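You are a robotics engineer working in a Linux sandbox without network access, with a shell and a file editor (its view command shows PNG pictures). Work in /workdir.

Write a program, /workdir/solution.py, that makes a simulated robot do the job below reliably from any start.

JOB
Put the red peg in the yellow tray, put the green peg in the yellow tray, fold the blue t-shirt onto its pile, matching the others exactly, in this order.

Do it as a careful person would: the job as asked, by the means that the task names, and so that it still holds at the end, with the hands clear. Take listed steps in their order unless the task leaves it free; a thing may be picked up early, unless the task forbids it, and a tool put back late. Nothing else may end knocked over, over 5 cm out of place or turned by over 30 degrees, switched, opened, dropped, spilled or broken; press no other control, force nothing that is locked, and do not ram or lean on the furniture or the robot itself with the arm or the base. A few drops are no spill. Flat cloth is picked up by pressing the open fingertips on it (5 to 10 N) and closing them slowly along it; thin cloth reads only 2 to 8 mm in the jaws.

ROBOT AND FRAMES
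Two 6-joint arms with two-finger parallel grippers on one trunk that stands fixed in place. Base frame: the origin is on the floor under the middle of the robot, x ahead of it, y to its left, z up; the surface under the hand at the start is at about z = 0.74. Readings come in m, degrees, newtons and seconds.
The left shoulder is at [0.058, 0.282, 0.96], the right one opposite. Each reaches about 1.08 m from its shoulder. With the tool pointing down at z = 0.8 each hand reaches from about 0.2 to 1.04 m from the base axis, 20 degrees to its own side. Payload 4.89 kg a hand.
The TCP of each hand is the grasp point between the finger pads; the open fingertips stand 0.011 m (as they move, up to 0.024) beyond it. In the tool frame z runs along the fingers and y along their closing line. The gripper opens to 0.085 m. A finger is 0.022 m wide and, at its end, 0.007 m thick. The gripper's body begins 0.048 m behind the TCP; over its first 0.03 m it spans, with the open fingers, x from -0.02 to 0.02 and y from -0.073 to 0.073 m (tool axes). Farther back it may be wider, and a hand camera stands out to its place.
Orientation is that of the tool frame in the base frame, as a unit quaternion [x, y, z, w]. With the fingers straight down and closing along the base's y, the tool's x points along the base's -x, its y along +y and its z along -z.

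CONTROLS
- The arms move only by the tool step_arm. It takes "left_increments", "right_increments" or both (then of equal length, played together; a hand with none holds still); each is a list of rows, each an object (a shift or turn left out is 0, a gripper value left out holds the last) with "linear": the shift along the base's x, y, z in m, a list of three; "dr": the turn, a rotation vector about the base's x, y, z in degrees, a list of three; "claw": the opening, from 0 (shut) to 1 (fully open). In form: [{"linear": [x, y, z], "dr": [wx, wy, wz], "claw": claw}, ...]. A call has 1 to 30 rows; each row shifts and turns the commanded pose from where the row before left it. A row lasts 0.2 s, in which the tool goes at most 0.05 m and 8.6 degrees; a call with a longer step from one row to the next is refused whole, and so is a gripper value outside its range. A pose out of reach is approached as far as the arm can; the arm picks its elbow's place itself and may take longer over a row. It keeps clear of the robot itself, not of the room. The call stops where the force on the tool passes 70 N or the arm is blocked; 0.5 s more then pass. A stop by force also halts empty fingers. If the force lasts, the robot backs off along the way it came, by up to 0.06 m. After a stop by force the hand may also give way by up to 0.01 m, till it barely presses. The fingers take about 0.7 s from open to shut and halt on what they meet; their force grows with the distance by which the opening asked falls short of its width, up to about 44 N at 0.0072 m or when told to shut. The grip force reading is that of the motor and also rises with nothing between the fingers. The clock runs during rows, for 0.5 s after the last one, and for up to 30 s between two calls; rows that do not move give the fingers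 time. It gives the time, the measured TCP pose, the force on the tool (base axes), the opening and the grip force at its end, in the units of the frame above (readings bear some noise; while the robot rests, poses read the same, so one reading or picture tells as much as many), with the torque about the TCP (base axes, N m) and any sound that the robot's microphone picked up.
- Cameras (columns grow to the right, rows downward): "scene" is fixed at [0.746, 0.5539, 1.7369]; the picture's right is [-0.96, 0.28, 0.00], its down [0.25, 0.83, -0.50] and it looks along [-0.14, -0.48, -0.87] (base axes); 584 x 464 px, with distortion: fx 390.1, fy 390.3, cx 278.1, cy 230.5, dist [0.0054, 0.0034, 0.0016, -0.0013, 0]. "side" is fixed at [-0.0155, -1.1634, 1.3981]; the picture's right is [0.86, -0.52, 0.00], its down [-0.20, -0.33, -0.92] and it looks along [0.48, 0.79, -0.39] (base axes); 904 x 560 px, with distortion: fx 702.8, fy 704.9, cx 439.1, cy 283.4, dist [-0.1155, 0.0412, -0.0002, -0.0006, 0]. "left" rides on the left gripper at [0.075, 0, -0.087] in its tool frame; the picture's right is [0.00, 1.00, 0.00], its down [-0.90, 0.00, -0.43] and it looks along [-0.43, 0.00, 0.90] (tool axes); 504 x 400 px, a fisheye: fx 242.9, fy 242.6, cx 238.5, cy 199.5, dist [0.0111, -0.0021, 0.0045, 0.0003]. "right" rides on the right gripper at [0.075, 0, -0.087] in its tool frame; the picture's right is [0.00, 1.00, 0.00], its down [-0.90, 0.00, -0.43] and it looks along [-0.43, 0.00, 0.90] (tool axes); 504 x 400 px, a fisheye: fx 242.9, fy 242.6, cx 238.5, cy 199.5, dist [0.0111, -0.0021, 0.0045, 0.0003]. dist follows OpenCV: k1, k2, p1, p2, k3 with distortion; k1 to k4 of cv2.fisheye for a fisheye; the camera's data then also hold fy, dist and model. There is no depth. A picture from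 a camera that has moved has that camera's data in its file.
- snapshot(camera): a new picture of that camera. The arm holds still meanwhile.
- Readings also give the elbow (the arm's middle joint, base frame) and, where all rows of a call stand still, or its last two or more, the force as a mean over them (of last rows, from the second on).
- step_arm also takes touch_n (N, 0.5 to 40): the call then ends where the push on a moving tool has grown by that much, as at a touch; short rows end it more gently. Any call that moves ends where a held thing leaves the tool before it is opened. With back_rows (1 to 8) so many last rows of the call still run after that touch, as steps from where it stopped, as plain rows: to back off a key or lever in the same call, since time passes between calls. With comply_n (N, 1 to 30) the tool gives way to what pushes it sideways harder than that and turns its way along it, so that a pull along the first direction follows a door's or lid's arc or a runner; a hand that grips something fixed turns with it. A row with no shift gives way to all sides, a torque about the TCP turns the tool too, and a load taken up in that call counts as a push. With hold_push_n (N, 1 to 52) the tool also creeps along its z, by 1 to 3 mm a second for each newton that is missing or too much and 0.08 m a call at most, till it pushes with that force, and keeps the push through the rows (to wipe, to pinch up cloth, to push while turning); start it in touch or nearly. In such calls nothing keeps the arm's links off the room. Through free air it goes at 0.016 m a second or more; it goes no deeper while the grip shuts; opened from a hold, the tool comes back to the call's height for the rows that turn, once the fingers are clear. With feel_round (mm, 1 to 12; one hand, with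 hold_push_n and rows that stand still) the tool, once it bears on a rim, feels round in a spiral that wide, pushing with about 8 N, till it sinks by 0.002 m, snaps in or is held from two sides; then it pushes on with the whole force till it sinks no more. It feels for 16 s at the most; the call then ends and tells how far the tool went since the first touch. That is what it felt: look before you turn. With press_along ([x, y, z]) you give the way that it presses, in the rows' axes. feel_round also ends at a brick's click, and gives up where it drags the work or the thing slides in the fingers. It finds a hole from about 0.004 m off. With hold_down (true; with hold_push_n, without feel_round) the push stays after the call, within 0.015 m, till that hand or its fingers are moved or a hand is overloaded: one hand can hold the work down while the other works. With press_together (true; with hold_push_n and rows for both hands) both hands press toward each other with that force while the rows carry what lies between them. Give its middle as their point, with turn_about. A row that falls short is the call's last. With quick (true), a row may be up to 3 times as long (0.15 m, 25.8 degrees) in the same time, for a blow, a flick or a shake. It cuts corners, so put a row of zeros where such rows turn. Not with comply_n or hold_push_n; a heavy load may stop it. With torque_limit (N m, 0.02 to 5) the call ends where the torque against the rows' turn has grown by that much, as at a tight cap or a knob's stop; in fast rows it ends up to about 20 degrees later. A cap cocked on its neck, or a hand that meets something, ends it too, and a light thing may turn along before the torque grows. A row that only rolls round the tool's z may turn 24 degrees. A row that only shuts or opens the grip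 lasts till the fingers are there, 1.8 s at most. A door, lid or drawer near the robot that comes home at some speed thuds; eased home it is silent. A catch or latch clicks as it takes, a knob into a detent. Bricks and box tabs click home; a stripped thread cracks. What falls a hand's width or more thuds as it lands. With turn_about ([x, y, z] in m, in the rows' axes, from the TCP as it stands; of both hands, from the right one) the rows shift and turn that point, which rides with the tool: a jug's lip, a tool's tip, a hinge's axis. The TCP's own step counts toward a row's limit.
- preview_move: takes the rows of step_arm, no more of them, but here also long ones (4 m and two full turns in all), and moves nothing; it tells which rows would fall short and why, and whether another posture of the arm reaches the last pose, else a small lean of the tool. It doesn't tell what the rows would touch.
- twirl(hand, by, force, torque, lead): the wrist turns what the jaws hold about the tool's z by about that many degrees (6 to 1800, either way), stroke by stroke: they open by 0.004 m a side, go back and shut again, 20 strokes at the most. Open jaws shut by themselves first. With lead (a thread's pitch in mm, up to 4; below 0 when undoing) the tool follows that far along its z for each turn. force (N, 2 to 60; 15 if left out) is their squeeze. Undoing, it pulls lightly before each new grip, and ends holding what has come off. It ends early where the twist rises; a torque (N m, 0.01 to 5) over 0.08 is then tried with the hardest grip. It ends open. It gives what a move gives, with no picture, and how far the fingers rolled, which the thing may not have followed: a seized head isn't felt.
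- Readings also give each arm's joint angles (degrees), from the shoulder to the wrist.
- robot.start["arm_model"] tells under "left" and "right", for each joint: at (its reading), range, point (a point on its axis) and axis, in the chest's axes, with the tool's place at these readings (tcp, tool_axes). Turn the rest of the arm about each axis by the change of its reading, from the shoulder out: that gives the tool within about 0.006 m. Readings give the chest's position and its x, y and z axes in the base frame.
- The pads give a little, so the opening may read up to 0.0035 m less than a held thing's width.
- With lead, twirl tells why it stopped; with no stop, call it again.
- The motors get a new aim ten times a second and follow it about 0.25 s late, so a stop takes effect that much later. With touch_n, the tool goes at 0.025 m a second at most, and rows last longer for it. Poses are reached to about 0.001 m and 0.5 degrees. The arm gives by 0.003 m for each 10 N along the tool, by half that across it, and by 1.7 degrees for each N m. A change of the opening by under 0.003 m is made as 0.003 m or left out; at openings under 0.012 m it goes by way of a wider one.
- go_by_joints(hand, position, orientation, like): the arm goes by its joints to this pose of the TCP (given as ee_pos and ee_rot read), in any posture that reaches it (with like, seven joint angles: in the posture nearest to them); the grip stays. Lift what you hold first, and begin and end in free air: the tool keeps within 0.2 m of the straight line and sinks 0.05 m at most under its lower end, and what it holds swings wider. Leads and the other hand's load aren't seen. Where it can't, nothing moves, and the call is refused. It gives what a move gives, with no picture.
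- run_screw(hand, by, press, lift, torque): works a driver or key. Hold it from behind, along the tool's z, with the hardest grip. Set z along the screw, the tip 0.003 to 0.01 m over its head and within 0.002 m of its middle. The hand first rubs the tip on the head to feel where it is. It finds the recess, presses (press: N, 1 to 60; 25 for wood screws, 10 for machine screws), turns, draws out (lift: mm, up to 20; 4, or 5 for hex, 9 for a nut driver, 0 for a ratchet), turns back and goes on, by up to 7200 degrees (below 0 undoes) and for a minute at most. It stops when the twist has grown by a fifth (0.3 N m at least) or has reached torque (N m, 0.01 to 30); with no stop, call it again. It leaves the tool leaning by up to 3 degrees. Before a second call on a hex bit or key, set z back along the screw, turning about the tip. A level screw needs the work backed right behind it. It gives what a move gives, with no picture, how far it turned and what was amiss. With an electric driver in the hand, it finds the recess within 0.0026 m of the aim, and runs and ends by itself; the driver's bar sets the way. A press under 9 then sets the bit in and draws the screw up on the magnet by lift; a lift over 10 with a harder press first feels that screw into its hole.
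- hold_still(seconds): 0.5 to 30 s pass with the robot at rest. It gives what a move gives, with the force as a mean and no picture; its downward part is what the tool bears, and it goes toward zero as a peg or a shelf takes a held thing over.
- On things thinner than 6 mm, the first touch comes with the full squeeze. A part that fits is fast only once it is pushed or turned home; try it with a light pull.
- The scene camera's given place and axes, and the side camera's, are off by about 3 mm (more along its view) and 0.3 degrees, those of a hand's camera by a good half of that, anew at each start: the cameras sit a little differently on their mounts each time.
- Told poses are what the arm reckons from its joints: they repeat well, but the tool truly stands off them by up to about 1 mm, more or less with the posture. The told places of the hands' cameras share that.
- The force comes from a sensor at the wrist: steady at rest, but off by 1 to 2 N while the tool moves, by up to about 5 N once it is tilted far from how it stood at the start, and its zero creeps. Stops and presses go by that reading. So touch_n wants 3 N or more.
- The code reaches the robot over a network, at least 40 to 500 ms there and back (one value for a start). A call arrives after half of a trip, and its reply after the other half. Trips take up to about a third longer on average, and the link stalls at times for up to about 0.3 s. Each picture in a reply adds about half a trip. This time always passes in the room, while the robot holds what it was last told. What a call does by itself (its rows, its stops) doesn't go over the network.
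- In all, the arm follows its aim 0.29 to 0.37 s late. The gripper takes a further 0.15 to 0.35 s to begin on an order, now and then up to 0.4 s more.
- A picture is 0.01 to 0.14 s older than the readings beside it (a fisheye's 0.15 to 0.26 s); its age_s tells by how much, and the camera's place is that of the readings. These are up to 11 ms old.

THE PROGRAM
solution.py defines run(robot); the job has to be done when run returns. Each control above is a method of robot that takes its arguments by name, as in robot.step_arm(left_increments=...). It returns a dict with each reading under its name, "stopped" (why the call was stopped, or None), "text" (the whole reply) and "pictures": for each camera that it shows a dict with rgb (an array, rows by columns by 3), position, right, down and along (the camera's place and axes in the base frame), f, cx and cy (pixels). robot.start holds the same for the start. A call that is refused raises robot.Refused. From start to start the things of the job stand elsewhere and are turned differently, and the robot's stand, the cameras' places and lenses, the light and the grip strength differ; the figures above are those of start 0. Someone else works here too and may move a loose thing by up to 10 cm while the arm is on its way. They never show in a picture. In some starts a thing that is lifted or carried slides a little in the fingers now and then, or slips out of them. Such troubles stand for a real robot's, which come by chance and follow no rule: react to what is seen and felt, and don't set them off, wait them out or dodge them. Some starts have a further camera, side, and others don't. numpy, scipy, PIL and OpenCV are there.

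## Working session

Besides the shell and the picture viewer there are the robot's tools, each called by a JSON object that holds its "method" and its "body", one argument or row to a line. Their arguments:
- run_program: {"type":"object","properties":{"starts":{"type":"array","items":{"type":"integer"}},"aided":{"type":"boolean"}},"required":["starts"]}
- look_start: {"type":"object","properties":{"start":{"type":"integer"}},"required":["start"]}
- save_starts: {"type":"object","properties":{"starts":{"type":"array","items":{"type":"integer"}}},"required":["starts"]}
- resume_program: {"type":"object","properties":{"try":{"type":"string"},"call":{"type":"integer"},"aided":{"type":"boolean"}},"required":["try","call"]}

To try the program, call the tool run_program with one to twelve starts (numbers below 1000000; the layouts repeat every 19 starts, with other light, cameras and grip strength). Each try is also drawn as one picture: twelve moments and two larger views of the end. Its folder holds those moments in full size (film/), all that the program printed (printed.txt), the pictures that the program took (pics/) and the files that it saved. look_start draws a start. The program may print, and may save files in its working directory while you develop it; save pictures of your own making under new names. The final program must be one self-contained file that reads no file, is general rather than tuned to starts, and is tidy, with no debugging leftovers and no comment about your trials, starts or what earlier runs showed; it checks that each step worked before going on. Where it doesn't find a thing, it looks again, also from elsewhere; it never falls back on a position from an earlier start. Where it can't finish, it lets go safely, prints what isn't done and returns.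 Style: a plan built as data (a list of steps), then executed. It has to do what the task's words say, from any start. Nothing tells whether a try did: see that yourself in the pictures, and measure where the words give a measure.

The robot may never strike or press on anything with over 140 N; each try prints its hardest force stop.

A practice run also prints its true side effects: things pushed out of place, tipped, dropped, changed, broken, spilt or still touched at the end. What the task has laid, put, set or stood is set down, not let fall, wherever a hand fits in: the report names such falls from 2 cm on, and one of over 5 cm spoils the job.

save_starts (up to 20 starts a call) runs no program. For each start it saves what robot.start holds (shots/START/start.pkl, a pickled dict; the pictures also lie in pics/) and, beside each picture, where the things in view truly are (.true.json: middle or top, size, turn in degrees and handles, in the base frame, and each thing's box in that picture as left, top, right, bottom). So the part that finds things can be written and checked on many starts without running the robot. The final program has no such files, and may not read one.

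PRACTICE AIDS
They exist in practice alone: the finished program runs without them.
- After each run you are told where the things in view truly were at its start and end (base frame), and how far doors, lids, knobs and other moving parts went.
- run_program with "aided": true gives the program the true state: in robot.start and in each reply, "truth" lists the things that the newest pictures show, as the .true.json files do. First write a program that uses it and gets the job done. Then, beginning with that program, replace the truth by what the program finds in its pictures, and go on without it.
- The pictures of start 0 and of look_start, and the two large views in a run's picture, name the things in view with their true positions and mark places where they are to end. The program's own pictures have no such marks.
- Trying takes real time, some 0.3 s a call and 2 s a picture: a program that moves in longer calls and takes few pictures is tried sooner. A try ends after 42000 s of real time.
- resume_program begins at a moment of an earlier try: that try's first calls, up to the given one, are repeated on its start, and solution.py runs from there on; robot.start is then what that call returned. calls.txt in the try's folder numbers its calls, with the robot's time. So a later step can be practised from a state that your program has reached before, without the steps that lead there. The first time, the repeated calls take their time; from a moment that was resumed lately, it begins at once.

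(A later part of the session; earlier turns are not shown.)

{"method": "run_program", "body": {
  "starts": [1,2,3,4,5,6,7,8,9,14,17,18],
  "aided": true
}}

```text
start 1: the program ran to its end; ended at 7 s after 6 calls; force stops 0; side effects: none; picture: runs/003_start1/film.png
truly, at the start (base frame, m): red peg middle [0.635, 0.483, 0.748], turned 136.0 degrees; peg tray top [0.73, -0.39, 0.744], turned -90.0 degrees; green peg middle [0.414, 0.593, 0.748], turned 102.0 degrees; blue t-shirt middle [0.478, 0.073, 0.749], its own corners (two of the hem, then the upper outer ends) [[0.502, 0.048, 0.767], [0.474, 0.169, 0.75], [0.518, -0.038, 0.771], [0.531, 0.392, 0.741]], the middle of its top edge [0.633, 0.021, 0.742], 44% lying open; yellow tray middle [0.73, -0.39, 0.755], turned -90.0 degrees; folded blue t-shirt middle [0.471, -0.409, 0.769], turned -87.0 degrees; folded blue t-shirt middle [0.488, -0.413, 0.749], turned -89.0 degrees
truly, at the end (base frame, m): red peg middle [0.635, 0.483, 0.748], turned 136.0 degrees; peg tray top [0.73, -0.39, 0.744], turned -90.0 degrees; green peg middle [0.414, 0.593, 0.748], turned 102.0 degrees; blue t-shirt middle [0.478, 0.073, 0.749], its own corners (two of the hem, then the upper outer ends) [[0.502, 0.048, 0.767], [0.474, 0.169, 0.75], [0.518, -0.038, 0.771], [0.531, 0.392, 0.741]], the middle of its top edge [0.633, 0.021, 0.742], 44% lying open; folded blue t-shirt middle [0.471, -0.409, 0.769], turned -87.0 degrees; yellow tray middle [0.73, -0.39, 0.755], turned -90.0 degrees; folded blue t-shirt middle [0.488, -0.413, 0.749], turned -89.0 degrees
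clock 1798486730.7025516
[look] t=2.9 wall=5.6 stop=None pics=[]
     l [0.6001, 0.2998, 1.2495] F [-0.1, -0.3, -0.3] w 0.0852 ff 0.0
     r [0.5993, -0.4002, 1.2496] F [1.2, 0.2, -0.7] w 0.0852 ff 0.1
     T {'name': 'blue t-shirt', 'centre': [0.478, 0.073, 0.749], 'corners': [[0.522, 0.402, 0.741], [0.374, 0.334, 0.745], [0.356, -0.144, 0.771], [0.574, -0.182, 0.75]], 'top_z': 0.796, 'own_corners': [[0.502, 0.048, 0.767], [0.474, 0.169, 0.75], [0.518, -0.038, 0.771], [0.531, 0.392, 0.741]], 'lies_open': 0.44, 'neck': [0.633, 0.021, 0.742]}
     T {'name': 'blue t-shirt', 'centre': [0.478, 0.073, 0.749], 'corners': [[0.522, 0.402, 0.741], [0.374, 0.334, 0.745], [0.356, -0.144, 0.771], [0.574, -0.182, 0.75]], 'top_z': 0.796, 'own_corners': [[0.502, 0.048, 0.767], [0.474, 0.169, 0.75], [0.518, -0.038, 0.771], [0.531, 0.392, 0.741]], 'lies_open': 0.44, 'neck': [0.633, 0.021, 0.742]}
[look] t=5.8 wall=6.7 stop=None pics=[]
     l [0.6203, 0.2001, 1.0195] F [-0.1, 0.1, -0.6] w 0.0852 ff 0.0
     r [0.6199, -0.4796, 1.0196] F [-0.1, 0.7, -0.1] w 0.0852 ff 0.0
     T {'name': 'blue t-shirt', 'centre': [0.478, 0.073, 0.749], 'corners': [[0.522, 0.402, 0.741], [0.374, 0.334, 0.745], [0.356, -0.144, 0.771], [0.574, -0.182, 0.75]], 'top_z': 0.796, 'own_corners': [[0.502, 0.048, 0.767], [0.474, 0.169, 0.75], [0.518, -0.038, 0.771], [0.531, 0.392, 0.741]], 'lies_open': 0.44, 'neck': [0.633, 0.021, 0.742]}
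     T {'name': 'blue t-shirt', 'centre': [0.478, 0.073, 0.749], 'corners': [[0.522, 0.402, 0.741], [0.374, 0.334, 0.745], [0.356, -0.144, 0.771], [0.574, -0.182, 0.75]], 'top_z': 0.796, 'own_corners': [[0.502, 0.048, 0.767], [0.474, 0.169, 0.75], [0.518, -0.038, 0.771], [0.531, 0.392, 0.741]], 'lies_open': 0.44, 'neck': [0.633, 0.021, 0.742]}
clock 1798486751.1111872

start 2: the program ran to its end; ended at 5 s after 6 calls; force stops 0; side effects: none; picture: runs/003_start2/film.png
truly, at the start (base frame, m): red peg middle [0.622, 0.29, 0.748], turned -162.0 degrees; peg tray top [0.83, -0.54, 0.744], turned -90.0 degrees; green peg middle [0.883, 0.214, 0.748], turned -105.0 degrees; blue t-shirt middle [0.601, -0.088, 0.749], its own corners (two of the hem, then the upper outer ends) [[0.623, -0.114, 0.767], [0.602, 0.009, 0.75], [0.634, -0.201, 0.771], [0.672, 0.227, 0.741]], the middle of its top edge [0.751, -0.149, 0.742], 43% lying open; folded blue t-shirt middle [0.56, -0.574, 0.769], turned -86.0 degrees; folded blue t-shirt middle [0.576, -0.578, 0.749], turned -89.0 degrees; yellow tray middle [0.83, -0.54, 0.755], turned -90.0 degrees
truly, at the end (base frame, m): red peg middle [0.622, 0.29, 0.748], turned -162.0 degrees; peg tray top [0.83, -0.54, 0.744], turned -90.0 degrees; green peg middle [0.883, 0.214, 0.748], turned -105.0 degrees; blue t-shirt middle [0.601, -0.088, 0.749], its own corners (two of the hem, then the upper outer ends) [[0.623, -0.114, 0.767], [0.602, 0.009, 0.75], [0.634, -0.201, 0.771], [0.672, 0.227, 0.741]], the middle of its top edge [0.751, -0.149, 0.742], 43% lying open; folded blue t-shirt middle [0.56, -0.574, 0.769], turned -86.0 degrees; folded blue t-shirt middle [0.576, -0.578, 0.749], turned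 -89.0 degrees; yellow tray middle [0.83, -0.54, 0.755], turned -90.0 degrees
clock 1798486689.5255394
[look] t=2.2 wall=4.2 stop=None pics=[]
     l [0.5998, 0.3005, 1.2503] F [0.3, 0.7, -0.2] w 0.0852 ff 0.0
     r [0.5997, -0.3999, 1.2501] F [0.2, -0.4, -0.2] w 0.0852 ff 0.0
     T {'name': 'blue t-shirt', 'centre': [0.601, -0.088, 0.749], 'corners': [[0.468, 0.139, 0.751], [0.466, -0.297, 0.771], [0.681, -0.348, 0.75], [0.664, 0.238, 0.741]], 'top_z': 0.796, 'own_corners': [[0.623, -0.114, 0.767], [0.602, 0.009, 0.75], [0.634, -0.201, 0.771], [0.672, 0.227, 0.741]], 'lies_open': 0.43, 'neck': [0.751, -0.149, 0.742]}
     T {'name': 'blue t-shirt', 'centre': [0.601, -0.088, 0.749], 'corners': [[0.468, 0.139, 0.751], [0.466, -0.297, 0.771], [0.681, -0.348, 0.75], [0.664, 0.238, 0.741]], 'top_z': 0.796, 'own_corners': [[0.623, -0.114, 0.767], [0.602, 0.009, 0.75], [0.634, -0.201, 0.771], [0.672, 0.227, 0.741]], 'lies_open': 0.43, 'neck': [0.751, -0.149, 0.742]}
[look] t=4.8 wall=5.0 stop=None pics=[]
     l [0.6198, 0.1998, 1.0207] F [0.0, 1.0, 0.5] w 0.0852 ff 0.1
     r [0.6203, -0.4798, 1.0201] F [0.1, 0.0, 0.3] w 0.0852 ff 0.0
     T {'name': 'blue t-shirt', 'centre': [0.601, -0.088, 0.749], 'corners': [[0.468, 0.139, 0.751], [0.466, -0.297, 0.771], [0.681, -0.348, 0.75], [0.664, 0.238, 0.741]], 'top_z': 0.796, 'own_corners': [[0.623, -0.114, 0.767], [0.602, 0.009, 0.75], [0.634, -0.201, 0.771], [0.672, 0.227, 0.741]], 'lies_open': 0.43, 'neck': [0.751, -0.149, 0.742]}
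     T {'name': 'blue t-shirt', 'centre': [0.601, -0.088, 0.749], 'corners': [[0.468, 0.139, 0.751], [0.466, -0.297, 0.771], [0.681, -0.348, 0.75], [0.664, 0.238, 0.741]], 'top_z': 0.796, 'own_corners': [[0.623, -0.114, 0.767], [0.602, 0.009, 0.75], [0.634, -0.201, 0.771], [0.672, 0.227, 0.741]], 'lies_open': 0.43, 'neck': [0.751, -0.149, 0.742]}
clock 1798486705.4853504

start 3: the program ran to its end; ended at 7 s after 6 calls; force stops 0; side effects: none; picture: runs/003_start3/film.png
truly, at the start (base frame, m): red peg middle [0.677, 0.299, 0.748], turned 116.0 degrees; peg tray top [0.78, -0.49, 0.744], turned -90.0 degrees; green peg middle [0.838, 0.257, 0.748], turned 95.0 degrees; blue t-shirt middle [0.521, -0.057, 0.749], its own corners (two of the hem, then the upper outer ends) [[0.547, -0.08, 0.767], [0.507, 0.038, 0.75], [0.571, -0.164, 0.771], [0.543, 0.265, 0.741]], the middle of its top edge [0.679, -0.095, 0.742], 44% lying open; folded blue t-shirt middle [0.522, -0.486, 0.769], turned -89.0 degrees; folded blue t-shirt middle [0.54, -0.493, 0.749], turned -91.0 degrees; yellow tray middle [0.78, -0.49, 0.755], turned -90.0 degrees
truly, at the end (base frame, m): red peg middle [0.677, 0.299, 0.748], turned 116.0 degrees; peg tray top [0.78, -0.49, 0.744], turned -90.0 degrees; green peg middle [0.838, 0.257, 0.748], turned 95.0 degrees; blue t-shirt middle [0.521, -0.057, 0.749], its own corners (two of the hem, then the upper outer ends) [[0.547, -0.08, 0.767], [0.507, 0.038, 0.75], [0.571, -0.164, 0.771], [0.543, 0.265, 0.741]], the middle of its top edge [0.679, -0.095, 0.742], 44% lying open; folded blue t-shirt middle [0.522, -0.486, 0.769], turned -89.0 degrees; folded blue t-shirt middle [0.54, -0.493, 0.749], turned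 -91.0 degrees; yellow tray middle [0.78, -0.49, 0.755], turned -90.0 degrees
clock 1798486689.6216242
[look] t=2.3 wall=4.8 stop=None pics=[]
     l [0.5995, 0.3001, 1.2501] F [0.0, 0.3, 0.2] w 0.085 ff 0.0
     r [0.5997, -0.3997, 1.2501] F [-0.4, 0.0, -0.1] w 0.085 ff 0.1
     T {'name': 'blue t-shirt', 'centre': [0.521, -0.057, 0.749], 'corners': [[0.533, 0.274, 0.741], [0.354, 0.146, 0.751], [0.42, -0.285, 0.771], [0.64, -0.302, 0.75]], 'top_z': 0.796, 'own_corners': [[0.547, -0.08, 0.767], [0.507, 0.038, 0.75], [0.571, -0.164, 0.771], [0.543, 0.265, 0.741]], 'lies_open': 0.44, 'neck': [0.679, -0.095, 0.742]}
     T {'name': 'blue t-shirt', 'centre': [0.521, -0.057, 0.749], 'corners': [[0.533, 0.274, 0.741], [0.354, 0.146, 0.751], [0.42, -0.285, 0.771], [0.64, -0.302, 0.75]], 'top_z': 0.796, 'own_corners': [[0.547, -0.08, 0.767], [0.507, 0.038, 0.75], [0.571, -0.164, 0.771], [0.543, 0.265, 0.741]], 'lies_open': 0.44, 'neck': [0.679, -0.095, 0.742]}
[look] t=5.6 wall=5.1 stop=None pics=[]
     l [0.6205, 0.2006, 1.0192] F [0.4, -0.3, 0.1] w 0.085 ff 0.0
     r [0.6202, -0.4797, 1.0201] F [-0.3, -0.4, 0.6] w 0.085 ff 0.1
     T {'name': 'blue t-shirt', 'centre': [0.521, -0.057, 0.749], 'corners': [[0.533, 0.274, 0.741], [0.354, 0.146, 0.751], [0.42, -0.285, 0.771], [0.64, -0.302, 0.75]], 'top_z': 0.796, 'own_corners': [[0.547, -0.08, 0.767], [0.507, 0.038, 0.75], [0.571, -0.164, 0.771], [0.543, 0.265, 0.741]], 'lies_open': 0.44, 'neck': [0.679, -0.095, 0.742]}
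     T {'name': 'blue t-shirt', 'centre': [0.521, -0.057, 0.749], 'corners': [[0.533, 0.274, 0.741], [0.354, 0.146, 0.751], [0.42, -0.285, 0.771], [0.64, -0.302, 0.75]], 'top_z': 0.796, 'own_corners': [[0.547, -0.08, 0.767], [0.507, 0.038, 0.75], [0.571, -0.164, 0.771], [0.543, 0.265, 0.741]], 'lies_open': 0.44, 'neck': [0.679, -0.095, 0.742]}
clock 1798486708.5841446

start 4: the program ran to its end; ended at 5 s after 6 calls; force stops 0; side effects: none; picture: runs/003_start4/film.png
truly, at the start (base frame, m): red peg middle [0.721, 0.437, 0.748], turned 94.0 degrees; peg tray top [0.88, -0.49, 0.744], turned -90.0 degrees; green peg middle [0.907, 0.302, 0.748], turned -121.0 degrees; blue t-shirt middle [0.64, -0.028, 0.749], its own corners (two of the hem, then the upper outer ends) [[0.663, -0.054, 0.767], [0.637, 0.068, 0.75], [0.677, -0.141, 0.771], [0.698, 0.289, 0.741]], the middle of its top edge [0.793, -0.084, 0.742], 44% lying open; folded blue t-shirt middle [0.611, -0.525, 0.769], turned -91.0 degrees; folded blue t-shirt middle [0.628, -0.534, 0.749], turned -94.0 degrees
truly, at the end (base frame, m): red peg middle [0.721, 0.437, 0.748], turned 94.0 degrees; peg tray top [0.88, -0.49, 0.744], turned -90.0 degrees; green peg middle [0.907, 0.302, 0.748], turned -121.0 degrees; blue t-shirt middle [0.64, -0.028, 0.749], its own corners (two of the hem, then the upper outer ends) [[0.663, -0.054, 0.767], [0.637, 0.068, 0.75], [0.677, -0.141, 0.771], [0.698, 0.289, 0.741]], the middle of its top edge [0.793, -0.084, 0.742], 44% lying open; folded blue t-shirt middle [0.611, -0.525, 0.769], turned -91.0 degrees; folded blue t-shirt middle [0.628, -0.534, 0.749], turned -94.0 degrees; yellow tray middle [0.88, -0.49, 0.755], turned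 -90.0 degrees
clock 1798486730.7873394
[look] t=2.3 wall=4.7 stop=None pics=[]
     l [0.6002, 0.2995, 1.2502] F [0.9, 0.0, 0.8] w 0.0852 ff 0.1
     r [0.6001, -0.4006, 1.2502] F [-0.3, 0.3, -0.6] w 0.0852 ff 0.0
     T {'name': 'blue t-shirt', 'centre': [0.64, -0.028, 0.749], 'corners': [[0.69, 0.299, 0.741], [0.497, 0.193, 0.751], [0.513, -0.243, 0.771], [0.73, -0.285, 0.75]], 'top_z': 0.796, 'own_corners': [[0.663, -0.054, 0.767], [0.637, 0.068, 0.75], [0.677, -0.141, 0.771], [0.698, 0.289, 0.741]], 'lies_open': 0.44, 'neck': [0.793, -0.084, 0.742]}
     T {'name': 'blue t-shirt', 'centre': [0.64, -0.028, 0.749], 'corners': [[0.69, 0.299, 0.741], [0.497, 0.193, 0.751], [0.513, -0.243, 0.771], [0.73, -0.285, 0.75]], 'top_z': 0.796, 'own_corners': [[0.663, -0.054, 0.767], [0.637, 0.068, 0.75], [0.677, -0.141, 0.771], [0.698, 0.289, 0.741]], 'lies_open': 0.44, 'neck': [0.793, -0.084, 0.742]}
[look] t=4.7 wall=4.5 stop=None pics=[]
     l [0.6201, 0.2002, 1.0198] F [0.0, -0.4, 0.7] w 0.0852 ff 0.0
     r [0.6204, -0.4795, 1.0196] F [-0.1, 0.7, 0.1] w 0.0852 ff 0.1
     T {'name': 'blue t-shirt', 'centre': [0.64, -0.028, 0.749], 'corners': [[0.69, 0.299, 0.741], [0.497, 0.193, 0.751], [0.513, -0.243, 0.771], [0.73, -0.285, 0.75]], 'top_z': 0.796, 'own_corners': [[0.663, -0.054, 0.767], [0.637, 0.068, 0.75], [0.677, -0.141, 0.771], [0.698, 0.289, 0.741]], 'lies_open': 0.44, 'neck': [0.793, -0.084, 0.742]}
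     T {'name': 'blue t-shirt', 'centre': [0.64, -0.028, 0.749], 'corners': [[0.69, 0.299, 0.741], [0.497, 0.193, 0.751], [0.513, -0.243, 0.771], [0.73, -0.285, 0.75]], 'top_z': 0.796, 'own_corners': [[0.663, -0.054, 0.767], [0.637, 0.068, 0.75], [0.677, -0.141, 0.771], [0.698, 0.289, 0.741]], 'lies_open': 0.44, 'neck': [0.793, -0.084, 0.742]}
clock 1798486745.5048194

start 5: the program ran to its end; ended at 6 s after 6 calls; force stops 0; side effects: none; picture: runs/003_start5/film.png
truly, at the start (base frame, m): red peg middle [0.693, 0.313, 0.748], turned 23.0 degrees; peg tray top [0.78, -0.49, 0.744], turned -90.0 degrees; green peg middle [0.818, 0.288, 0.748], turned -155.0 degrees; blue t-shirt middle [0.5, -0.032, 0.749], its own corners (two of the hem, then the upper outer ends) [[0.528, -0.053, 0.767], [0.48, 0.062, 0.75], [0.558, -0.136, 0.771], [0.5, 0.29, 0.741]], the middle of its top edge [0.661, -0.059, 0.742], 44% lying open; folded blue t-shirt middle [0.517, -0.503, 0.769], turned -85.0 degrees; folded blue t-shirt middle [0.534, -0.504, 0.749], turned -87.0 degrees; yellow tray middle [0.78, -0.49, 0.755], turned -90.0 degrees
truly, at the end (base frame, m): red peg middle [0.693, 0.313, 0.748], turned 23.0 degrees; peg tray top [0.78, -0.49, 0.744], turned -90.0 degrees; green peg middle [0.818, 0.288, 0.748], turned -155.0 degrees; blue t-shirt middle [0.5, -0.032, 0.749], its own corners (two of the hem, then the upper outer ends) [[0.528, -0.053, 0.767], [0.48, 0.062, 0.75], [0.558, -0.136, 0.771], [0.5, 0.29, 0.741]], the middle of its top edge [0.661, -0.059, 0.742], 44% lying open; folded blue t-shirt middle [0.517, -0.503, 0.769], turned -85.0 degrees; folded blue t-shirt middle [0.534, -0.504, 0.749], turned -87.0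 degrees; yellow tray middle [0.78, -0.49, 0.755], turned -90.0 degrees
clock 1798486729.7836623
[look] t=2.2 wall=4.4 stop=None pics=[]
     l [0.5999, 0.2996, 1.2511] F [-0.1, -0.2, -0.4] w 0.0851 ff 0.0
     r [0.5996, -0.3999, 1.2499] F [-0.8, 0.2, 0.2] w 0.0851 ff 0.0
     T {'name': 'blue t-shirt', 'centre': [0.5, -0.032, 0.749], 'corners': [[0.49, 0.299, 0.741], [0.355, 0.208, 0.746], [0.415, -0.266, 0.771], [0.636, -0.268, 0.75]], 'top_z': 0.796, 'own_corners': [[0.528, -0.053, 0.767], [0.48, 0.062, 0.75], [0.558, -0.136, 0.771], [0.5, 0.29, 0.741]], 'lies_open': 0.44, 'neck': [0.661, -0.059, 0.742]}
     T {'name': 'blue t-shirt', 'centre': [0.5, -0.032, 0.749], 'corners': [[0.49, 0.299, 0.741], [0.355, 0.208, 0.746], [0.415, -0.266, 0.771], [0.636, -0.268, 0.75]], 'top_z': 0.796, 'own_corners': [[0.528, -0.053, 0.767], [0.48, 0.062, 0.75], [0.558, -0.136, 0.771], [0.5, 0.29, 0.741]], 'lies_open': 0.44, 'neck': [0.661, -0.059, 0.742]}
[look] t=5.0 wall=4.5 stop=None pics=[]
     l [0.6208, 0.1999, 1.0202] F [0.2, -0.2, 0.3] w 0.0851 ff 0.1
     r [0.6204, -0.4799, 1.0199] F [-0.7, -0.1, 0.5] w 0.0851 ff 0.2
     T {'name': 'blue t-shirt', 'centre': [0.5, -0.032, 0.749], 'corners': [[0.49, 0.299, 0.741], [0.355, 0.208, 0.746], [0.415, -0.266, 0.771], [0.636, -0.268, 0.75]], 'top_z': 0.796, 'own_corners': [[0.528, -0.053, 0.767], [0.48, 0.062, 0.75], [0.558, -0.136, 0.771], [0.5, 0.29, 0.741]], 'lies_open': 0.44, 'neck': [0.661, -0.059, 0.742]}
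     T {'name': 'blue t-shirt', 'centre': [0.5, -0.032, 0.749], 'corners': [[0.49, 0.299, 0.741], [0.355, 0.208, 0.746], [0.415, -0.266, 0.771], [0.636, -0.268, 0.75]], 'top_z': 0.796, 'own_corners': [[0.528, -0.053, 0.767], [0.48, 0.062, 0.75], [0.558, -0.136, 0.771], [0.5, 0.29, 0.741]], 'lies_open': 0.44, 'neck': [0.661, -0.059, 0.742]}
clock 1798486745.298004

start 6: the program ran to its end; ended at 5 s after 6 calls; force stops 0; side effects: none; picture: runs/003_start6/film.png
truly, at the start (base frame, m): red peg middle [0.74, 0.283, 0.748], turned 111.0 degrees; peg tray top [0.88, -0.49, 0.744], turned -90.0 degrees; green peg middle [0.548, 0.339, 0.748], turned 91.0 degrees; blue t-shirt middle [0.641, -0.023, 0.749], its own corners (two of the hem, then the upper outer ends) [[0.661, -0.052, 0.767], [0.652, 0.073, 0.75], [0.662, -0.139, 0.771], [0.735, 0.278, 0.761]], the middle of its top edge [0.786, -0.1, 0.742], 44% lying open; folded blue t-shirt middle [0.612, -0.467, 0.769], turned -92.0 degrees; folded blue t-shirt middle [0.628, -0.479, 0.749], turned -95.0 degrees
truly, at the end (base frame, m): red peg middle [0.74, 0.283, 0.748], turned 111.0 degrees; peg tray top [0.88, -0.49, 0.744], turned -90.0 degrees; green peg middle [0.548, 0.339, 0.748], turned 91.0 degrees; blue t-shirt middle [0.641, -0.023, 0.749], its own corners (two of the hem, then the upper outer ends) [[0.661, -0.052, 0.767], [0.652, 0.073, 0.75], [0.662, -0.139, 0.771], [0.735, 0.278, 0.761]], the middle of its top edge [0.786, -0.1, 0.742], 44% lying open; folded blue t-shirt middle [0.612, -0.467, 0.769], turned -92.0 degrees; folded blue t-shirt middle [0.628, -0.479, 0.749], turned -95.0 degrees; yellow tray middle [0.88, -0.49, 0.755], turned -90.0 degrees
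clock 1798486730.9277797
[look] t=2.2 wall=4.3 stop=None pics=[]
     l [0.6002, 0.3001, 1.2506] F [0.4, -0.3, -0.2] w 0.0851 ff 0.0
     r [0.5993, -0.4005, 1.25] F [-0.7, -0.7, 0.7] w 0.0851 ff 0.0
     T {'name': 'blue t-shirt', 'centre': [0.641, -0.023, 0.749], 'corners': [[0.531, 0.217, 0.751], [0.486, -0.219, 0.771], [0.696, -0.29, 0.751], [0.721, 0.3, 0.757]], 'top_z': 0.796, 'own_corners': [[0.661, -0.052, 0.767], [0.652, 0.073, 0.75], [0.662, -0.139, 0.771], [0.735, 0.278, 0.761]], 'lies_open': 0.44, 'neck': [0.786, -0.1, 0.742]}
     T {'name': 'blue t-shirt', 'centre': [0.641, -0.023, 0.749], 'corners': [[0.531, 0.217, 0.751], [0.486, -0.219, 0.771], [0.696, -0.29, 0.751], [0.721, 0.3, 0.757]], 'top_z': 0.796, 'own_corners': [[0.661, -0.052, 0.767], [0.652, 0.073, 0.75], [0.662, -0.139, 0.771], [0.735, 0.278, 0.761]], 'lies_open': 0.44, 'neck': [0.786, -0.1, 0.742]}
[look] t=4.6 wall=4.2 stop=None pics=[]
     l [0.6204, 0.1996, 1.0203] F [-0.1, 0.0, 0.1] w 0.0851 ff 0.1
     r [0.6203, -0.4801, 1.0201] F [-0.2, -0.8, 1.6] w 0.0851 ff 0.2
     T {'name': 'blue t-shirt', 'centre': [0.641, -0.023, 0.749], 'corners': [[0.531, 0.217, 0.751], [0.486, -0.219, 0.771], [0.696, -0.29, 0.751], [0.721, 0.3, 0.757]], 'top_z': 0.796, 'own_corners': [[0.661, -0.052, 0.767], [0.652, 0.073, 0.75], [0.662, -0.139, 0.771], [0.735, 0.278, 0.761]], 'lies_open': 0.44, 'neck': [0.786, -0.1, 0.742]}
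     T {'name': 'blue t-shirt', 'centre': [0.641, -0.023, 0.749], 'corners': [[0.531, 0.217, 0.751], [0.486, -0.219, 0.771], [0.696, -0.29, 0.751], [0.721, 0.3, 0.757]], 'top_z': 0.796, 'own_corners': [[0.661, -0.052, 0.767], [0.652, 0.073, 0.75], [0.662, -0.139, 0.771], [0.735, 0.278, 0.761]], 'lies_open': 0.44, 'neck': [0.786, -0.1, 0.742]}
clock 1798486744.7278998

start 7: the program ran to its end; ended at 6 s after 6 calls; force stops 0; side effects: none; picture: runs/003_start7/film.png
truly, at the start (base frame, m): red peg middle [0.708, 0.305, 0.748], turned 26.0 degrees; peg tray top [0.83, -0.54, 0.744], turned -90.0 degrees; green peg middle [0.868, 0.243, 0.748], turned -21.0 degrees; blue t-shirt middle [0.571, -0.107, 0.749], its own corners (two of the hem, then the upper outer ends) [[0.597, -0.13, 0.767], [0.557, -0.012, 0.75], [0.621, -0.214, 0.771], [0.593, 0.215, 0.741]], the middle of its top edge [0.729, -0.145, 0.742], 44% lying open; folded blue t-shirt middle [0.569, -0.564, 0.769], turned -89.0 degrees; folded blue t-shirt middle [0.587, -0.571, 0.749], turned -92.0 degrees
truly, at the end (base frame, m): red peg middle [0.708, 0.305, 0.748], turned 26.0 degrees; peg tray top [0.83, -0.54, 0.744], turned -90.0 degrees; green peg middle [0.868, 0.243, 0.748], turned -21.0 degrees; blue t-shirt middle [0.571, -0.107, 0.749], its own corners (two of the hem, then the upper outer ends) [[0.597, -0.13, 0.767], [0.557, -0.012, 0.75], [0.621, -0.214, 0.771], [0.593, 0.215, 0.741]], the middle of its top edge [0.729, -0.145, 0.742], 44% lying open; folded blue t-shirt middle [0.569, -0.564, 0.769], turned -89.0 degrees; folded blue t-shirt middle [0.587, -0.571, 0.749], turned -92.0 degrees; yellow tray middle [0.83, -0.54, 0.755], turned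 -90.0 degrees
clock 1798486726.4853835
[look] t=3.7 wall=7.2 stop=None pics=[]
     l [0.6008, 0.3012, 1.2506] F [0.3, -0.2, -0.3] w 0.0853 ff 0.1
     r [0.5997, -0.4002, 1.2496] F [0.0, 0.0, -0.3] w 0.0853 ff 0.0
     T {'name': 'blue t-shirt', 'centre': [0.571, -0.107, 0.749], 'corners': [[0.583, 0.224, 0.741], [0.404, 0.096, 0.751], [0.47, -0.335, 0.771], [0.69, -0.352, 0.75]], 'top_z': 0.796, 'own_corners': [[0.597, -0.13, 0.767], [0.557, -0.012, 0.75], [0.621, -0.214, 0.771], [0.593, 0.215, 0.741]], 'lies_open': 0.44, 'neck': [0.729, -0.145, 0.742]}
     T {'name': 'blue t-shirt', 'centre': [0.571, -0.107, 0.749], 'corners': [[0.583, 0.224, 0.741], [0.404, 0.096, 0.751], [0.47, -0.335, 0.771], [0.69, -0.352, 0.75]], 'top_z': 0.796, 'own_corners': [[0.597, -0.13, 0.767], [0.557, -0.012, 0.75], [0.621, -0.214, 0.771], [0.593, 0.215, 0.741]], 'lies_open': 0.44, 'neck': [0.729, -0.145, 0.742]}
[look] t=5.9 wall=4.1 stop=None pics=[]
     l [0.6209, 0.2013, 1.0203] F [0.0, 0.4, 0.4] w 0.0853 ff 0.0
     r [0.6199, -0.48, 1.0196] F [-0.5, 0.0, 0.4] w 0.0853 ff 0.2
     T {'name': 'blue t-shirt', 'centre': [0.571, -0.107, 0.749], 'corners': [[0.583, 0.224, 0.741], [0.404, 0.096, 0.751], [0.47, -0.335, 0.771], [0.69, -0.352, 0.75]], 'top_z': 0.796, 'own_corners': [[0.597, -0.13, 0.767], [0.557, -0.012, 0.75], [0.621, -0.214, 0.771], [0.593, 0.215, 0.741]], 'lies_open': 0.44, 'neck': [0.729, -0.145, 0.742]}
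     T {'name': 'blue t-shirt', 'centre': [0.571, -0.107, 0.749], 'corners': [[0.583, 0.224, 0.741], [0.404, 0.096, 0.751], [0.47, -0.335, 0.771], [0.69, -0.352, 0.75]], 'top_z': 0.796, 'own_corners': [[0.597, -0.13, 0.767], [0.557, -0.012, 0.75], [0.621, -0.214, 0.771], [0.593, 0.215, 0.741]], 'lies_open': 0.44, 'neck': [0.729, -0.145, 0.742]}
clock 1798486742.9364142

start 8: the program ran to its end; ended at 6 s after 6 calls; force stops 0; side effects: none; picture: runs/003_start8/film.png
truly, at the start (base frame, m): red peg middle [0.882, 0.234, 0.748], turned -48.0 degrees; peg tray top [0.83, -0.54, 0.744], turned -90.0 degrees; green peg middle [0.742, 0.202, 0.748], turned -61.0 degrees; blue t-shirt middle [0.569, -0.093, 0.749], its own corners (two of the hem, then the upper outer ends) [[0.593, -0.117, 0.767], [0.56, 0.003, 0.75], [0.614, -0.202, 0.771], [0.606, 0.228, 0.741]], the middle of its top edge [0.725, -0.138, 0.742], 44% lying open; folded blue t-shirt middle [0.564, -0.543, 0.769], turned -86.0 degrees; folded blue t-shirt middle [0.581, -0.546, 0.749], turned -89.0 degrees; yellow tray middle [0.83, -0.54, 0.755], turned -90.0 degrees
truly, at the end (base frame, m): red peg middle [0.882, 0.234, 0.748], turned -48.0 degrees; peg tray top [0.83, -0.54, 0.744], turned -90.0 degrees; green peg middle [0.742, 0.202, 0.748], turned -61.0 degrees; blue t-shirt middle [0.569, -0.093, 0.749], its own corners (two of the hem, then the upper outer ends) [[0.593, -0.117, 0.767], [0.56, 0.003, 0.75], [0.614, -0.202, 0.771], [0.606, 0.228, 0.741]], the middle of its top edge [0.725, -0.138, 0.742], 44% lying open; folded blue t-shirt middle [0.564, -0.543, 0.769], turned -86.0 degrees; folded blue t-shirt middle [0.581, -0.546, 0.749], turned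 -89.0 degrees; yellow tray middle [0.83, -0.54, 0.755], turned -90.0 degrees
clock 1798486689.1681538
[look] t=2.2 wall=5.6 stop=None pics=[]
     l [0.6002, 0.3005, 1.2506] F [0.2, 0.0, -0.2] w 0.0853 ff 0.0
     r [0.6, -0.3996, 1.2502] F [0.5, -0.2, -0.7] w 0.0853 ff 0.1
     T {'name': 'blue t-shirt', 'centre': [0.569, -0.093, 0.749], 'corners': [[0.597, 0.238, 0.741], [0.412, 0.119, 0.751], [0.456, -0.315, 0.771], [0.676, -0.343, 0.75]], 'top_z': 0.796, 'own_corners': [[0.593, -0.117, 0.767], [0.56, 0.003, 0.75], [0.614, -0.202, 0.771], [0.606, 0.228, 0.741]], 'lies_open': 0.44, 'neck': [0.725, -0.138, 0.742]}
     T {'name': 'blue t-shirt', 'centre': [0.569, -0.093, 0.749], 'corners': [[0.597, 0.238, 0.741], [0.412, 0.119, 0.751], [0.456, -0.315, 0.771], [0.676, -0.343, 0.75]], 'top_z': 0.796, 'own_corners': [[0.593, -0.117, 0.767], [0.56, 0.003, 0.75], [0.614, -0.202, 0.771], [0.606, 0.228, 0.741]], 'lies_open': 0.44, 'neck': [0.725, -0.138, 0.742]}
[look] t=5.0 wall=4.5 stop=None pics=[]
     l [0.6202, 0.2, 1.0198] F [0.1, 0.1, -0.1] w 0.0853 ff 0.0
     r [0.6201, -0.4798, 1.0198] F [-0.1, 0.4, 0.3] w 0.0853 ff 0.1
     T {'name': 'blue t-shirt', 'centre': [0.569, -0.093, 0.749], 'corners': [[0.597, 0.238, 0.741], [0.412, 0.119, 0.751], [0.456, -0.315, 0.771], [0.676, -0.343, 0.75]], 'top_z': 0.796, 'own_corners': [[0.593, -0.117, 0.767], [0.56, 0.003, 0.75], [0.614, -0.202, 0.771], [0.606, 0.228, 0.741]], 'lies_open': 0.44, 'neck': [0.725, -0.138, 0.742]}
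     T {'name': 'blue t-shirt', 'centre': [0.569, -0.093, 0.749], 'corners': [[0.597, 0.238, 0.741], [0.412, 0.119, 0.751], [0.456, -0.315, 0.771], [0.676, -0.343, 0.75]], 'top_z': 0.796, 'own_corners': [[0.593, -0.117, 0.767], [0.56, 0.003, 0.75], [0.614, -0.202, 0.771], [0.606, 0.228, 0.741]], 'lies_open': 0.44, 'neck': [0.725, -0.138, 0.742]}
clock 1798486706.813455

start 9: the program ran to its end; ended at 7 s after 6 calls; force stops 0; side effects: none; picture: runs/003_start9/film.png
truly, at the start (base frame, m): red peg middle [0.679, 0.383, 0.748], turned 59.0 degrees; peg tray top [0.83, -0.49, 0.744], turned -90.0 degrees; green peg middle [0.528, 0.368, 0.748], turned 20.0 degrees; blue t-shirt middle [0.555, -0.041, 0.749], its own corners (two of the hem, then the upper outer ends) [[0.582, -0.063, 0.767], [0.537, 0.054, 0.75], [0.61, -0.146, 0.771], [0.562, 0.282, 0.741]], the middle of its top edge [0.715, -0.071, 0.742], 44% lying open; folded blue t-shirt middle [0.56, -0.519, 0.769], turned -87.0 degrees; folded blue t-shirt middle [0.577, -0.522, 0.749], turned -89.0 degrees; yellow tray middle [0.83, -0.49, 0.755], turned -90.0 degrees
truly, at the end (base frame, m): red peg middle [0.679, 0.383, 0.748], turned 59.0 degrees; peg tray top [0.83, -0.49, 0.744], turned -90.0 degrees; green peg middle [0.528, 0.368, 0.748], turned 20.0 degrees; blue t-shirt middle [0.555, -0.041, 0.749], its own corners (two of the hem, then the upper outer ends) [[0.582, -0.063, 0.767], [0.537, 0.054, 0.75], [0.61, -0.146, 0.771], [0.562, 0.282, 0.741]], the middle of its top edge [0.715, -0.071, 0.742], 44% lying open; folded blue t-shirt middle [0.56, -0.519, 0.769], turned -87.0 degrees; folded blue t-shirt middle [0.577, -0.522, 0.749], turned -89.0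 degrees; yellow tray middle [0.83, -0.49, 0.755], turned -90.0 degrees
clock 1798486732.424865
[look] t=2.5 wall=5.5 stop=None pics=[]
     l [0.5994, 0.3001, 1.2503] F [-0.3, 0.3, 0.0] w 0.0851 ff 0.0
     r [0.5992, -0.4003, 1.2502] F [-0.5, 0.2, -0.5] w 0.0851 ff 0.0
     T {'name': 'blue t-shirt', 'centre': [0.555, -0.041, 0.749], 'corners': [[0.552, 0.291, 0.741], [0.38, 0.155, 0.751], [0.464, -0.273, 0.771], [0.685, -0.28, 0.75]], 'top_z': 0.796, 'own_corners': [[0.582, -0.063, 0.767], [0.537, 0.054, 0.75], [0.61, -0.146, 0.771], [0.562, 0.282, 0.741]], 'lies_open': 0.44, 'neck': [0.715, -0.071, 0.742]}
     T {'name': 'blue t-shirt', 'centre': [0.555, -0.041, 0.749], 'corners': [[0.552, 0.291, 0.741], [0.38, 0.155, 0.751], [0.464, -0.273, 0.771], [0.685, -0.28, 0.75]], 'top_z': 0.796, 'own_corners': [[0.582, -0.063, 0.767], [0.537, 0.054, 0.75], [0.61, -0.146, 0.771], [0.562, 0.282, 0.741]], 'lies_open': 0.44, 'neck': [0.715, -0.071, 0.742]}
[look] t=5.7 wall=6.1 stop=None pics=[]
     l [0.62, 0.2005, 1.0196] F [-0.2, 0.2, -0.2] w 0.0851 ff 0.0
     r [0.62, -0.4802, 1.0203] F [0.3, -0.1, 0.2] w 0.0851 ff 0.0
     T {'name': 'blue t-shirt', 'centre': [0.555, -0.041, 0.749], 'corners': [[0.552, 0.291, 0.741], [0.38, 0.155, 0.751], [0.464, -0.273, 0.771], [0.685, -0.28, 0.75]], 'top_z': 0.796, 'own_corners': [[0.582, -0.063, 0.767], [0.537, 0.054, 0.75], [0.61, -0.146, 0.771], [0.562, 0.282, 0.741]], 'lies_open': 0.44, 'neck': [0.715, -0.071, 0.742]}
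     T {'name': 'blue t-shirt', 'centre': [0.555, -0.041, 0.749], 'corners': [[0.552, 0.291, 0.741], [0.38, 0.155, 0.751], [0.464, -0.273, 0.771], [0.685, -0.28, 0.75]], 'top_z': 0.796, 'own_corners': [[0.582, -0.063, 0.767], [0.537, 0.054, 0.75], [0.61, -0.146, 0.771], [0.562, 0.282, 0.741]], 'lies_open': 0.44, 'neck': [0.715, -0.071, 0.742]}
clock 1798486752.2902634

start 14: the program ran to its end; ended at 5 s after 6 calls; force stops 0; side effects: none; picture: runs/003_start14/film.png
truly, at the start (base frame, m): red peg middle [0.818, 0.352, 0.748], turned -67.0 degrees; peg tray top [0.93, -0.59, 0.744], turned -90.0 degrees; green peg middle [0.791, 0.211, 0.748], turned 152.0 degrees; blue t-shirt middle [0.671, -0.157, 0.749], its own corners (two of the hem, then the upper outer ends) [[0.697, -0.18, 0.767], [0.657, -0.062, 0.75], [0.721, -0.264, 0.771], [0.693, 0.165, 0.741]], the middle of its top edge [0.829, -0.195, 0.742], 44% lying open; folded blue t-shirt middle [0.664, -0.576, 0.769], turned -88.0 degrees; folded blue t-shirt middle [0.682, -0.582, 0.749], turned -91.0 degrees
truly, at the end (base frame, m): red peg middle [0.818, 0.352, 0.748], turned -67.0 degrees; peg tray top [0.93, -0.59, 0.744], turned -90.0 degrees; green peg middle [0.791, 0.211, 0.748], turned 152.0 degrees; blue t-shirt middle [0.671, -0.157, 0.749], its own corners (two of the hem, then the upper outer ends) [[0.697, -0.18, 0.767], [0.657, -0.062, 0.75], [0.721, -0.264, 0.771], [0.693, 0.165, 0.741]], the middle of its top edge [0.829, -0.195, 0.742], 44% lying open; folded blue t-shirt middle [0.664, -0.576, 0.769], turned -88.0 degrees; folded blue t-shirt middle [0.682, -0.582, 0.749], turned -91.0 degrees; yellow tray middle [0.93, -0.59, 0.755],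 turned -90.0 degrees
clock 1798486689.1663783
[look] t=2.1 wall=4.3 stop=None pics=[]
     l [0.6001, 0.3005, 1.251] F [-0.2, -0.2, -0.2] w 0.0853 ff 0.0
     r [0.5995, -0.4, 1.2505] F [-0.2, 0.6, -0.1] w 0.0853 ff 0.1
     T {'name': 'blue t-shirt', 'centre': [0.671, -0.157, 0.749], 'corners': [[0.683, 0.174, 0.741], [0.504, 0.046, 0.751], [0.57, -0.385, 0.771], [0.79, -0.402, 0.75]], 'top_z': 0.796, 'own_corners': [[0.697, -0.18, 0.767], [0.657, -0.062, 0.75], [0.721, -0.264, 0.771], [0.693, 0.165, 0.741]], 'lies_open': 0.44, 'neck': [0.829, -0.195, 0.742]}
     T {'name': 'blue t-shirt', 'centre': [0.671, -0.157, 0.749], 'corners': [[0.683, 0.174, 0.741], [0.504, 0.046, 0.751], [0.57, -0.385, 0.771], [0.79, -0.402, 0.75]], 'top_z': 0.796, 'own_corners': [[0.697, -0.18, 0.767], [0.657, -0.062, 0.75], [0.721, -0.264, 0.771], [0.693, 0.165, 0.741]], 'lies_open': 0.44, 'neck': [0.829, -0.195, 0.742]}
[look] t=4.4 wall=5.0 stop=None pics=[]
     l [0.6206, 0.2001, 1.0203] F [0.4, 0.0, 0.2] w 0.0853 ff 0.1
     r [0.6203, -0.4802, 1.0199] F [-0.2, 0.1, 0.2] w 0.0853 ff 0.1
     T {'name': 'blue t-shirt', 'centre': [0.671, -0.157, 0.749], 'corners': [[0.683, 0.174, 0.741], [0.504, 0.046, 0.751], [0.57, -0.385, 0.771], [0.79, -0.402, 0.75]], 'top_z': 0.796, 'own_corners': [[0.697, -0.18, 0.767], [0.657, -0.062, 0.75], [0.721, -0.264, 0.771], [0.693, 0.165, 0.741]], 'lies_open': 0.44, 'neck': [0.829, -0.195, 0.742]}
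     T {'name': 'blue t-shirt', 'centre': [0.671, -0.157, 0.749], 'corners': [[0.683, 0.174, 0.741], [0.504, 0.046, 0.751], [0.57, -0.385, 0.771], [0.79, -0.402, 0.75]], 'top_z': 0.796, 'own_corners': [[0.697, -0.18, 0.767], [0.657, -0.062, 0.75], [0.721, -0.264, 0.771], [0.693, 0.165, 0.741]], 'lies_open': 0.44, 'neck': [0.829, -0.195, 0.742]}
clock 1798486703.875697

start 17: the program ran to its end; ended at 9 s after 6 calls; force stops 0; side effects: none; picture: runs/003_start17/film.png
truly, at the start (base frame, m): red peg middle [0.526, 0.402, 0.748], turned 40.0 degrees; peg tray top [0.78, -0.44, 0.744], turned -90.0 degrees; green peg middle [0.637, 0.355, 0.748], turned -42.0 degrees; blue t-shirt middle [0.476, 0.002, 0.749], its own corners (two of the hem, then the upper outer ends) [[0.501, -0.022, 0.767], [0.465, 0.098, 0.75], [0.522, -0.106, 0.771], [0.507, 0.323, 0.741]], the middle of its top edge [0.633, -0.04, 0.742], 44% lying open; folded blue t-shirt middle [0.52, -0.443, 0.769], turned -88.0 degrees; folded blue t-shirt middle [0.537, -0.448, 0.749], turned -90.0 degrees
truly, at the end (base frame, m): red peg middle [0.526, 0.402, 0.748], turned 40.0 degrees; peg tray top [0.78, -0.44, 0.744], turned -90.0 degrees; green peg middle [0.637, 0.355, 0.748], turned -42.0 degrees; blue t-shirt middle [0.476, 0.002, 0.749], its own corners (two of the hem, then the upper outer ends) [[0.501, -0.022, 0.767], [0.465, 0.098, 0.75], [0.522, -0.106, 0.771], [0.507, 0.323, 0.741]], the middle of its top edge [0.633, -0.04, 0.742], 44% lying open; folded blue t-shirt middle [0.52, -0.443, 0.769], turned -88.0 degrees; folded blue t-shirt middle [0.537, -0.448, 0.749], turned -90.0 degrees; yellow tray middle [0.78, -0.44, 0.755], turned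 -90.0 degrees
clock 1798486689.1618226
[look] t=2.9 wall=6.7 stop=None pics=[]
     l [0.5994, 0.3, 1.2506] F [-0.1, -0.7, 0.6] w 0.085 ff 0.1
     r [0.5995, -0.4004, 1.25] F [0.5, 0.1, -0.2] w 0.085 ff 0.1
     T {'name': 'blue t-shirt', 'centre': [0.476, 0.002, 0.749], 'corners': [[0.487, 0.342, 0.742], [0.315, 0.211, 0.751], [0.368, -0.223, 0.771], [0.587, -0.246, 0.75]], 'top_z': 0.796, 'own_corners': [[0.501, -0.022, 0.767], [0.465, 0.098, 0.75], [0.522, -0.106, 0.771], [0.507, 0.323, 0.741]], 'lies_open': 0.44, 'neck': [0.633, -0.04, 0.742]}
     T {'name': 'blue t-shirt', 'centre': [0.476, 0.002, 0.749], 'corners': [[0.487, 0.342, 0.742], [0.315, 0.211, 0.751], [0.368, -0.223, 0.771], [0.587, -0.246, 0.75]], 'top_z': 0.796, 'own_corners': [[0.501, -0.022, 0.767], [0.465, 0.098, 0.75], [0.522, -0.106, 0.771], [0.507, 0.323, 0.741]], 'lies_open': 0.44, 'neck': [0.633, -0.04, 0.742]}
[look] t=7.0 wall=6.2 stop=None pics=[]
     l [0.6202, 0.1999, 1.0203] F [0.2, -0.9, 0.4] w 0.085 ff 0.0
     r [0.6208, -0.4799, 1.0202] F [0.1, -0.6, -0.2] w 0.085 ff 0.0
     T {'name': 'blue t-shirt', 'centre': [0.476, 0.002, 0.749], 'corners': [[0.487, 0.342, 0.742], [0.315, 0.211, 0.751], [0.368, -0.223, 0.771], [0.587, -0.246, 0.75]], 'top_z': 0.796, 'own_corners': [[0.501, -0.022, 0.767], [0.465, 0.098, 0.75], [0.522, -0.106, 0.771], [0.507, 0.323, 0.741]], 'lies_open': 0.44, 'neck': [0.633, -0.04, 0.742]}
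     T {'name': 'blue t-shirt', 'centre': [0.476, 0.002, 0.749], 'corners': [[0.487, 0.342, 0.742], [0.315, 0.211, 0.751], [0.368, -0.223, 0.771], [0.587, -0.246, 0.75]], 'top_z': 0.796, 'own_corners': [[0.501, -0.022, 0.767], [0.465, 0.098, 0.75], [0.522, -0.106, 0.771], [0.507, 0.323, 0.741]], 'lies_open': 0.44, 'neck': [0.633, -0.04, 0.742]}
clock 1798486713.6644151

start 18: the program ran to its end; ended at 6 s after 6 calls; force stops 0; side effects: none; picture: runs/003_start18/film.png
truly, at the start (base frame, m): red peg middle [0.535, 0.333, 0.748], turned -24.0 degrees; peg tray top [0.73, -0.44, 0.744], turned -90.0 degrees; green peg middle [0.518, 0.434, 0.748], turned -91.0 degrees; blue t-shirt middle [0.471, -0.007, 0.749], its own corners (two of the hem, then the upper outer ends) [[0.497, -0.03, 0.767], [0.457, 0.088, 0.75], [0.521, -0.114, 0.771], [0.493, 0.315, 0.741]], the middle of its top edge [0.629, -0.045, 0.742], 44% lying open
truly, at the end (base frame, m): red peg middle [0.535, 0.333, 0.748], turned -24.0 degrees; peg tray top [0.73, -0.44, 0.744], turned -90.0 degrees; green peg middle [0.518, 0.434, 0.748], turned -91.0 degrees; blue t-shirt middle [0.471, -0.007, 0.749], its own corners (two of the hem, then the upper outer ends) [[0.497, -0.03, 0.767], [0.457, 0.088, 0.75], [0.521, -0.114, 0.771], [0.493, 0.315, 0.741]], the middle of its top edge [0.629, -0.045, 0.742], 44% lying open; yellow tray middle [0.73, -0.44, 0.755], turned -90.0 degrees; folded blue t-shirt middle [0.458, -0.471, 0.769], turned -86.0 degrees; folded blue t-shirt middle [0.474, -0.474, 0.749], turned -89.0 degrees
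clock 1798486689.6692946
[look] t=2.6 wall=6.2 stop=None pics=[]
     l [0.6002, 0.2997, 1.2501] F [0.0, -0.1, 0.0] w 0.0851 ff 0.0
     r [0.6001, -0.3995, 1.2498] F [0.2, 0.5, -1.0] w 0.0851 ff 0.3
     T {'name': 'blue t-shirt', 'centre': [0.471, -0.007, 0.749], 'corners': [[0.483, 0.324, 0.741], [0.304, 0.196, 0.751], [0.37, -0.235, 0.771], [0.59, -0.252, 0.75]], 'top_z': 0.796, 'own_corners': [[0.497, -0.03, 0.767], [0.457, 0.088, 0.75], [0.521, -0.114, 0.771], [0.493, 0.315, 0.741]], 'lies_open': 0.44, 'neck': [0.629, -0.045, 0.742]}
     T {'name': 'blue t-shirt', 'centre': [0.471, -0.007, 0.749], 'corners': [[0.483, 0.324, 0.741], [0.304, 0.196, 0.751], [0.37, -0.235, 0.771], [0.59, -0.252, 0.75]], 'top_z': 0.796, 'own_corners': [[0.497, -0.03, 0.767], [0.457, 0.088, 0.75], [0.521, -0.114, 0.771], [0.493, 0.315, 0.741]], 'lies_open': 0.44, 'neck': [0.629, -0.045, 0.742]}
[look] t=5.7 wall=5.2 stop=None pics=[]
     l [0.62, 0.1996, 1.0191] F [0.0, -0.4, 0.3] w 0.0851 ff 0.1
     r [0.6203, -0.4796, 1.0197] F [0.6, 0.4, -0.3] w 0.0851 ff 0.3
     T {'name': 'blue t-shirt', 'centre': [0.471, -0.007, 0.749], 'corners': [[0.483, 0.324, 0.741], [0.304, 0.196, 0.751], [0.37, -0.235, 0.771], [0.59, -0.252, 0.75]], 'top_z': 0.796, 'own_corners': [[0.497, -0.03, 0.767], [0.457, 0.088, 0.75], [0.521, -0.114, 0.771], [0.493, 0.315, 0.741]], 'lies_open': 0.44, 'neck': [0.629, -0.045, 0.742]}
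     T {'name': 'blue t-shirt', 'centre': [0.471, -0.007, 0.749], 'corners': [[0.483, 0.324, 0.741], [0.304, 0.196, 0.751], [0.37, -0.235, 0.771], [0.59, -0.252, 0.75]], 'top_z': 0.796, 'own_corners': [[0.497, -0.03, 0.767], [0.457, 0.088, 0.75], [0.521, -0.114, 0.771], [0.493, 0.315, 0.741]], 'lies_open': 0.44, 'neck': [0.629, -0.045, 0.742]}
clock 1798486709.5348878
```

```bash
cd /workdir; for d in runs/*; do echo $d $(grep clock $d/printed.txt | cut -c13-20) $(grep -o "wall=[0-9.]*" $d/printed.txt | head -3); done
```

```text
runs/002_start0 wall=4.0 wall=3.4 wall=4.6
runs/003_start1 6730.702 6751.111 wall=5.6 wall=6.7
runs/003_start14 6689.166 6703.875 wall=4.3 wall=5.0
runs/003_start17 6689.161 6713.664 wall=6.7 wall=6.2
runs/003_start18 6689.669 6709.534 wall=6.2 wall=5.2
runs/003_start2 6689.525 6705.485 wall=4.2 wall=5.0
runs/003_start3 6689.621 6708.584 wall=4.8 wall=5.1
runs/003_start4 6730.787 6745.504 wall=4.7 wall=4.5
runs/003_start5 6729.783 6745.298 wall=4.4 wall=4.5
runs/003_start6 6730.927 6744.727 wall=4.3 wall=4.2
runs/003_start7 6726.485 6742.936 wall=7.2 wall=4.1
runs/003_start8 6689.168 6706.813 wall=5.6 wall=4.5
runs/003_start9 6732.424 6752.290 wall=5.5 wall=6.1
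```

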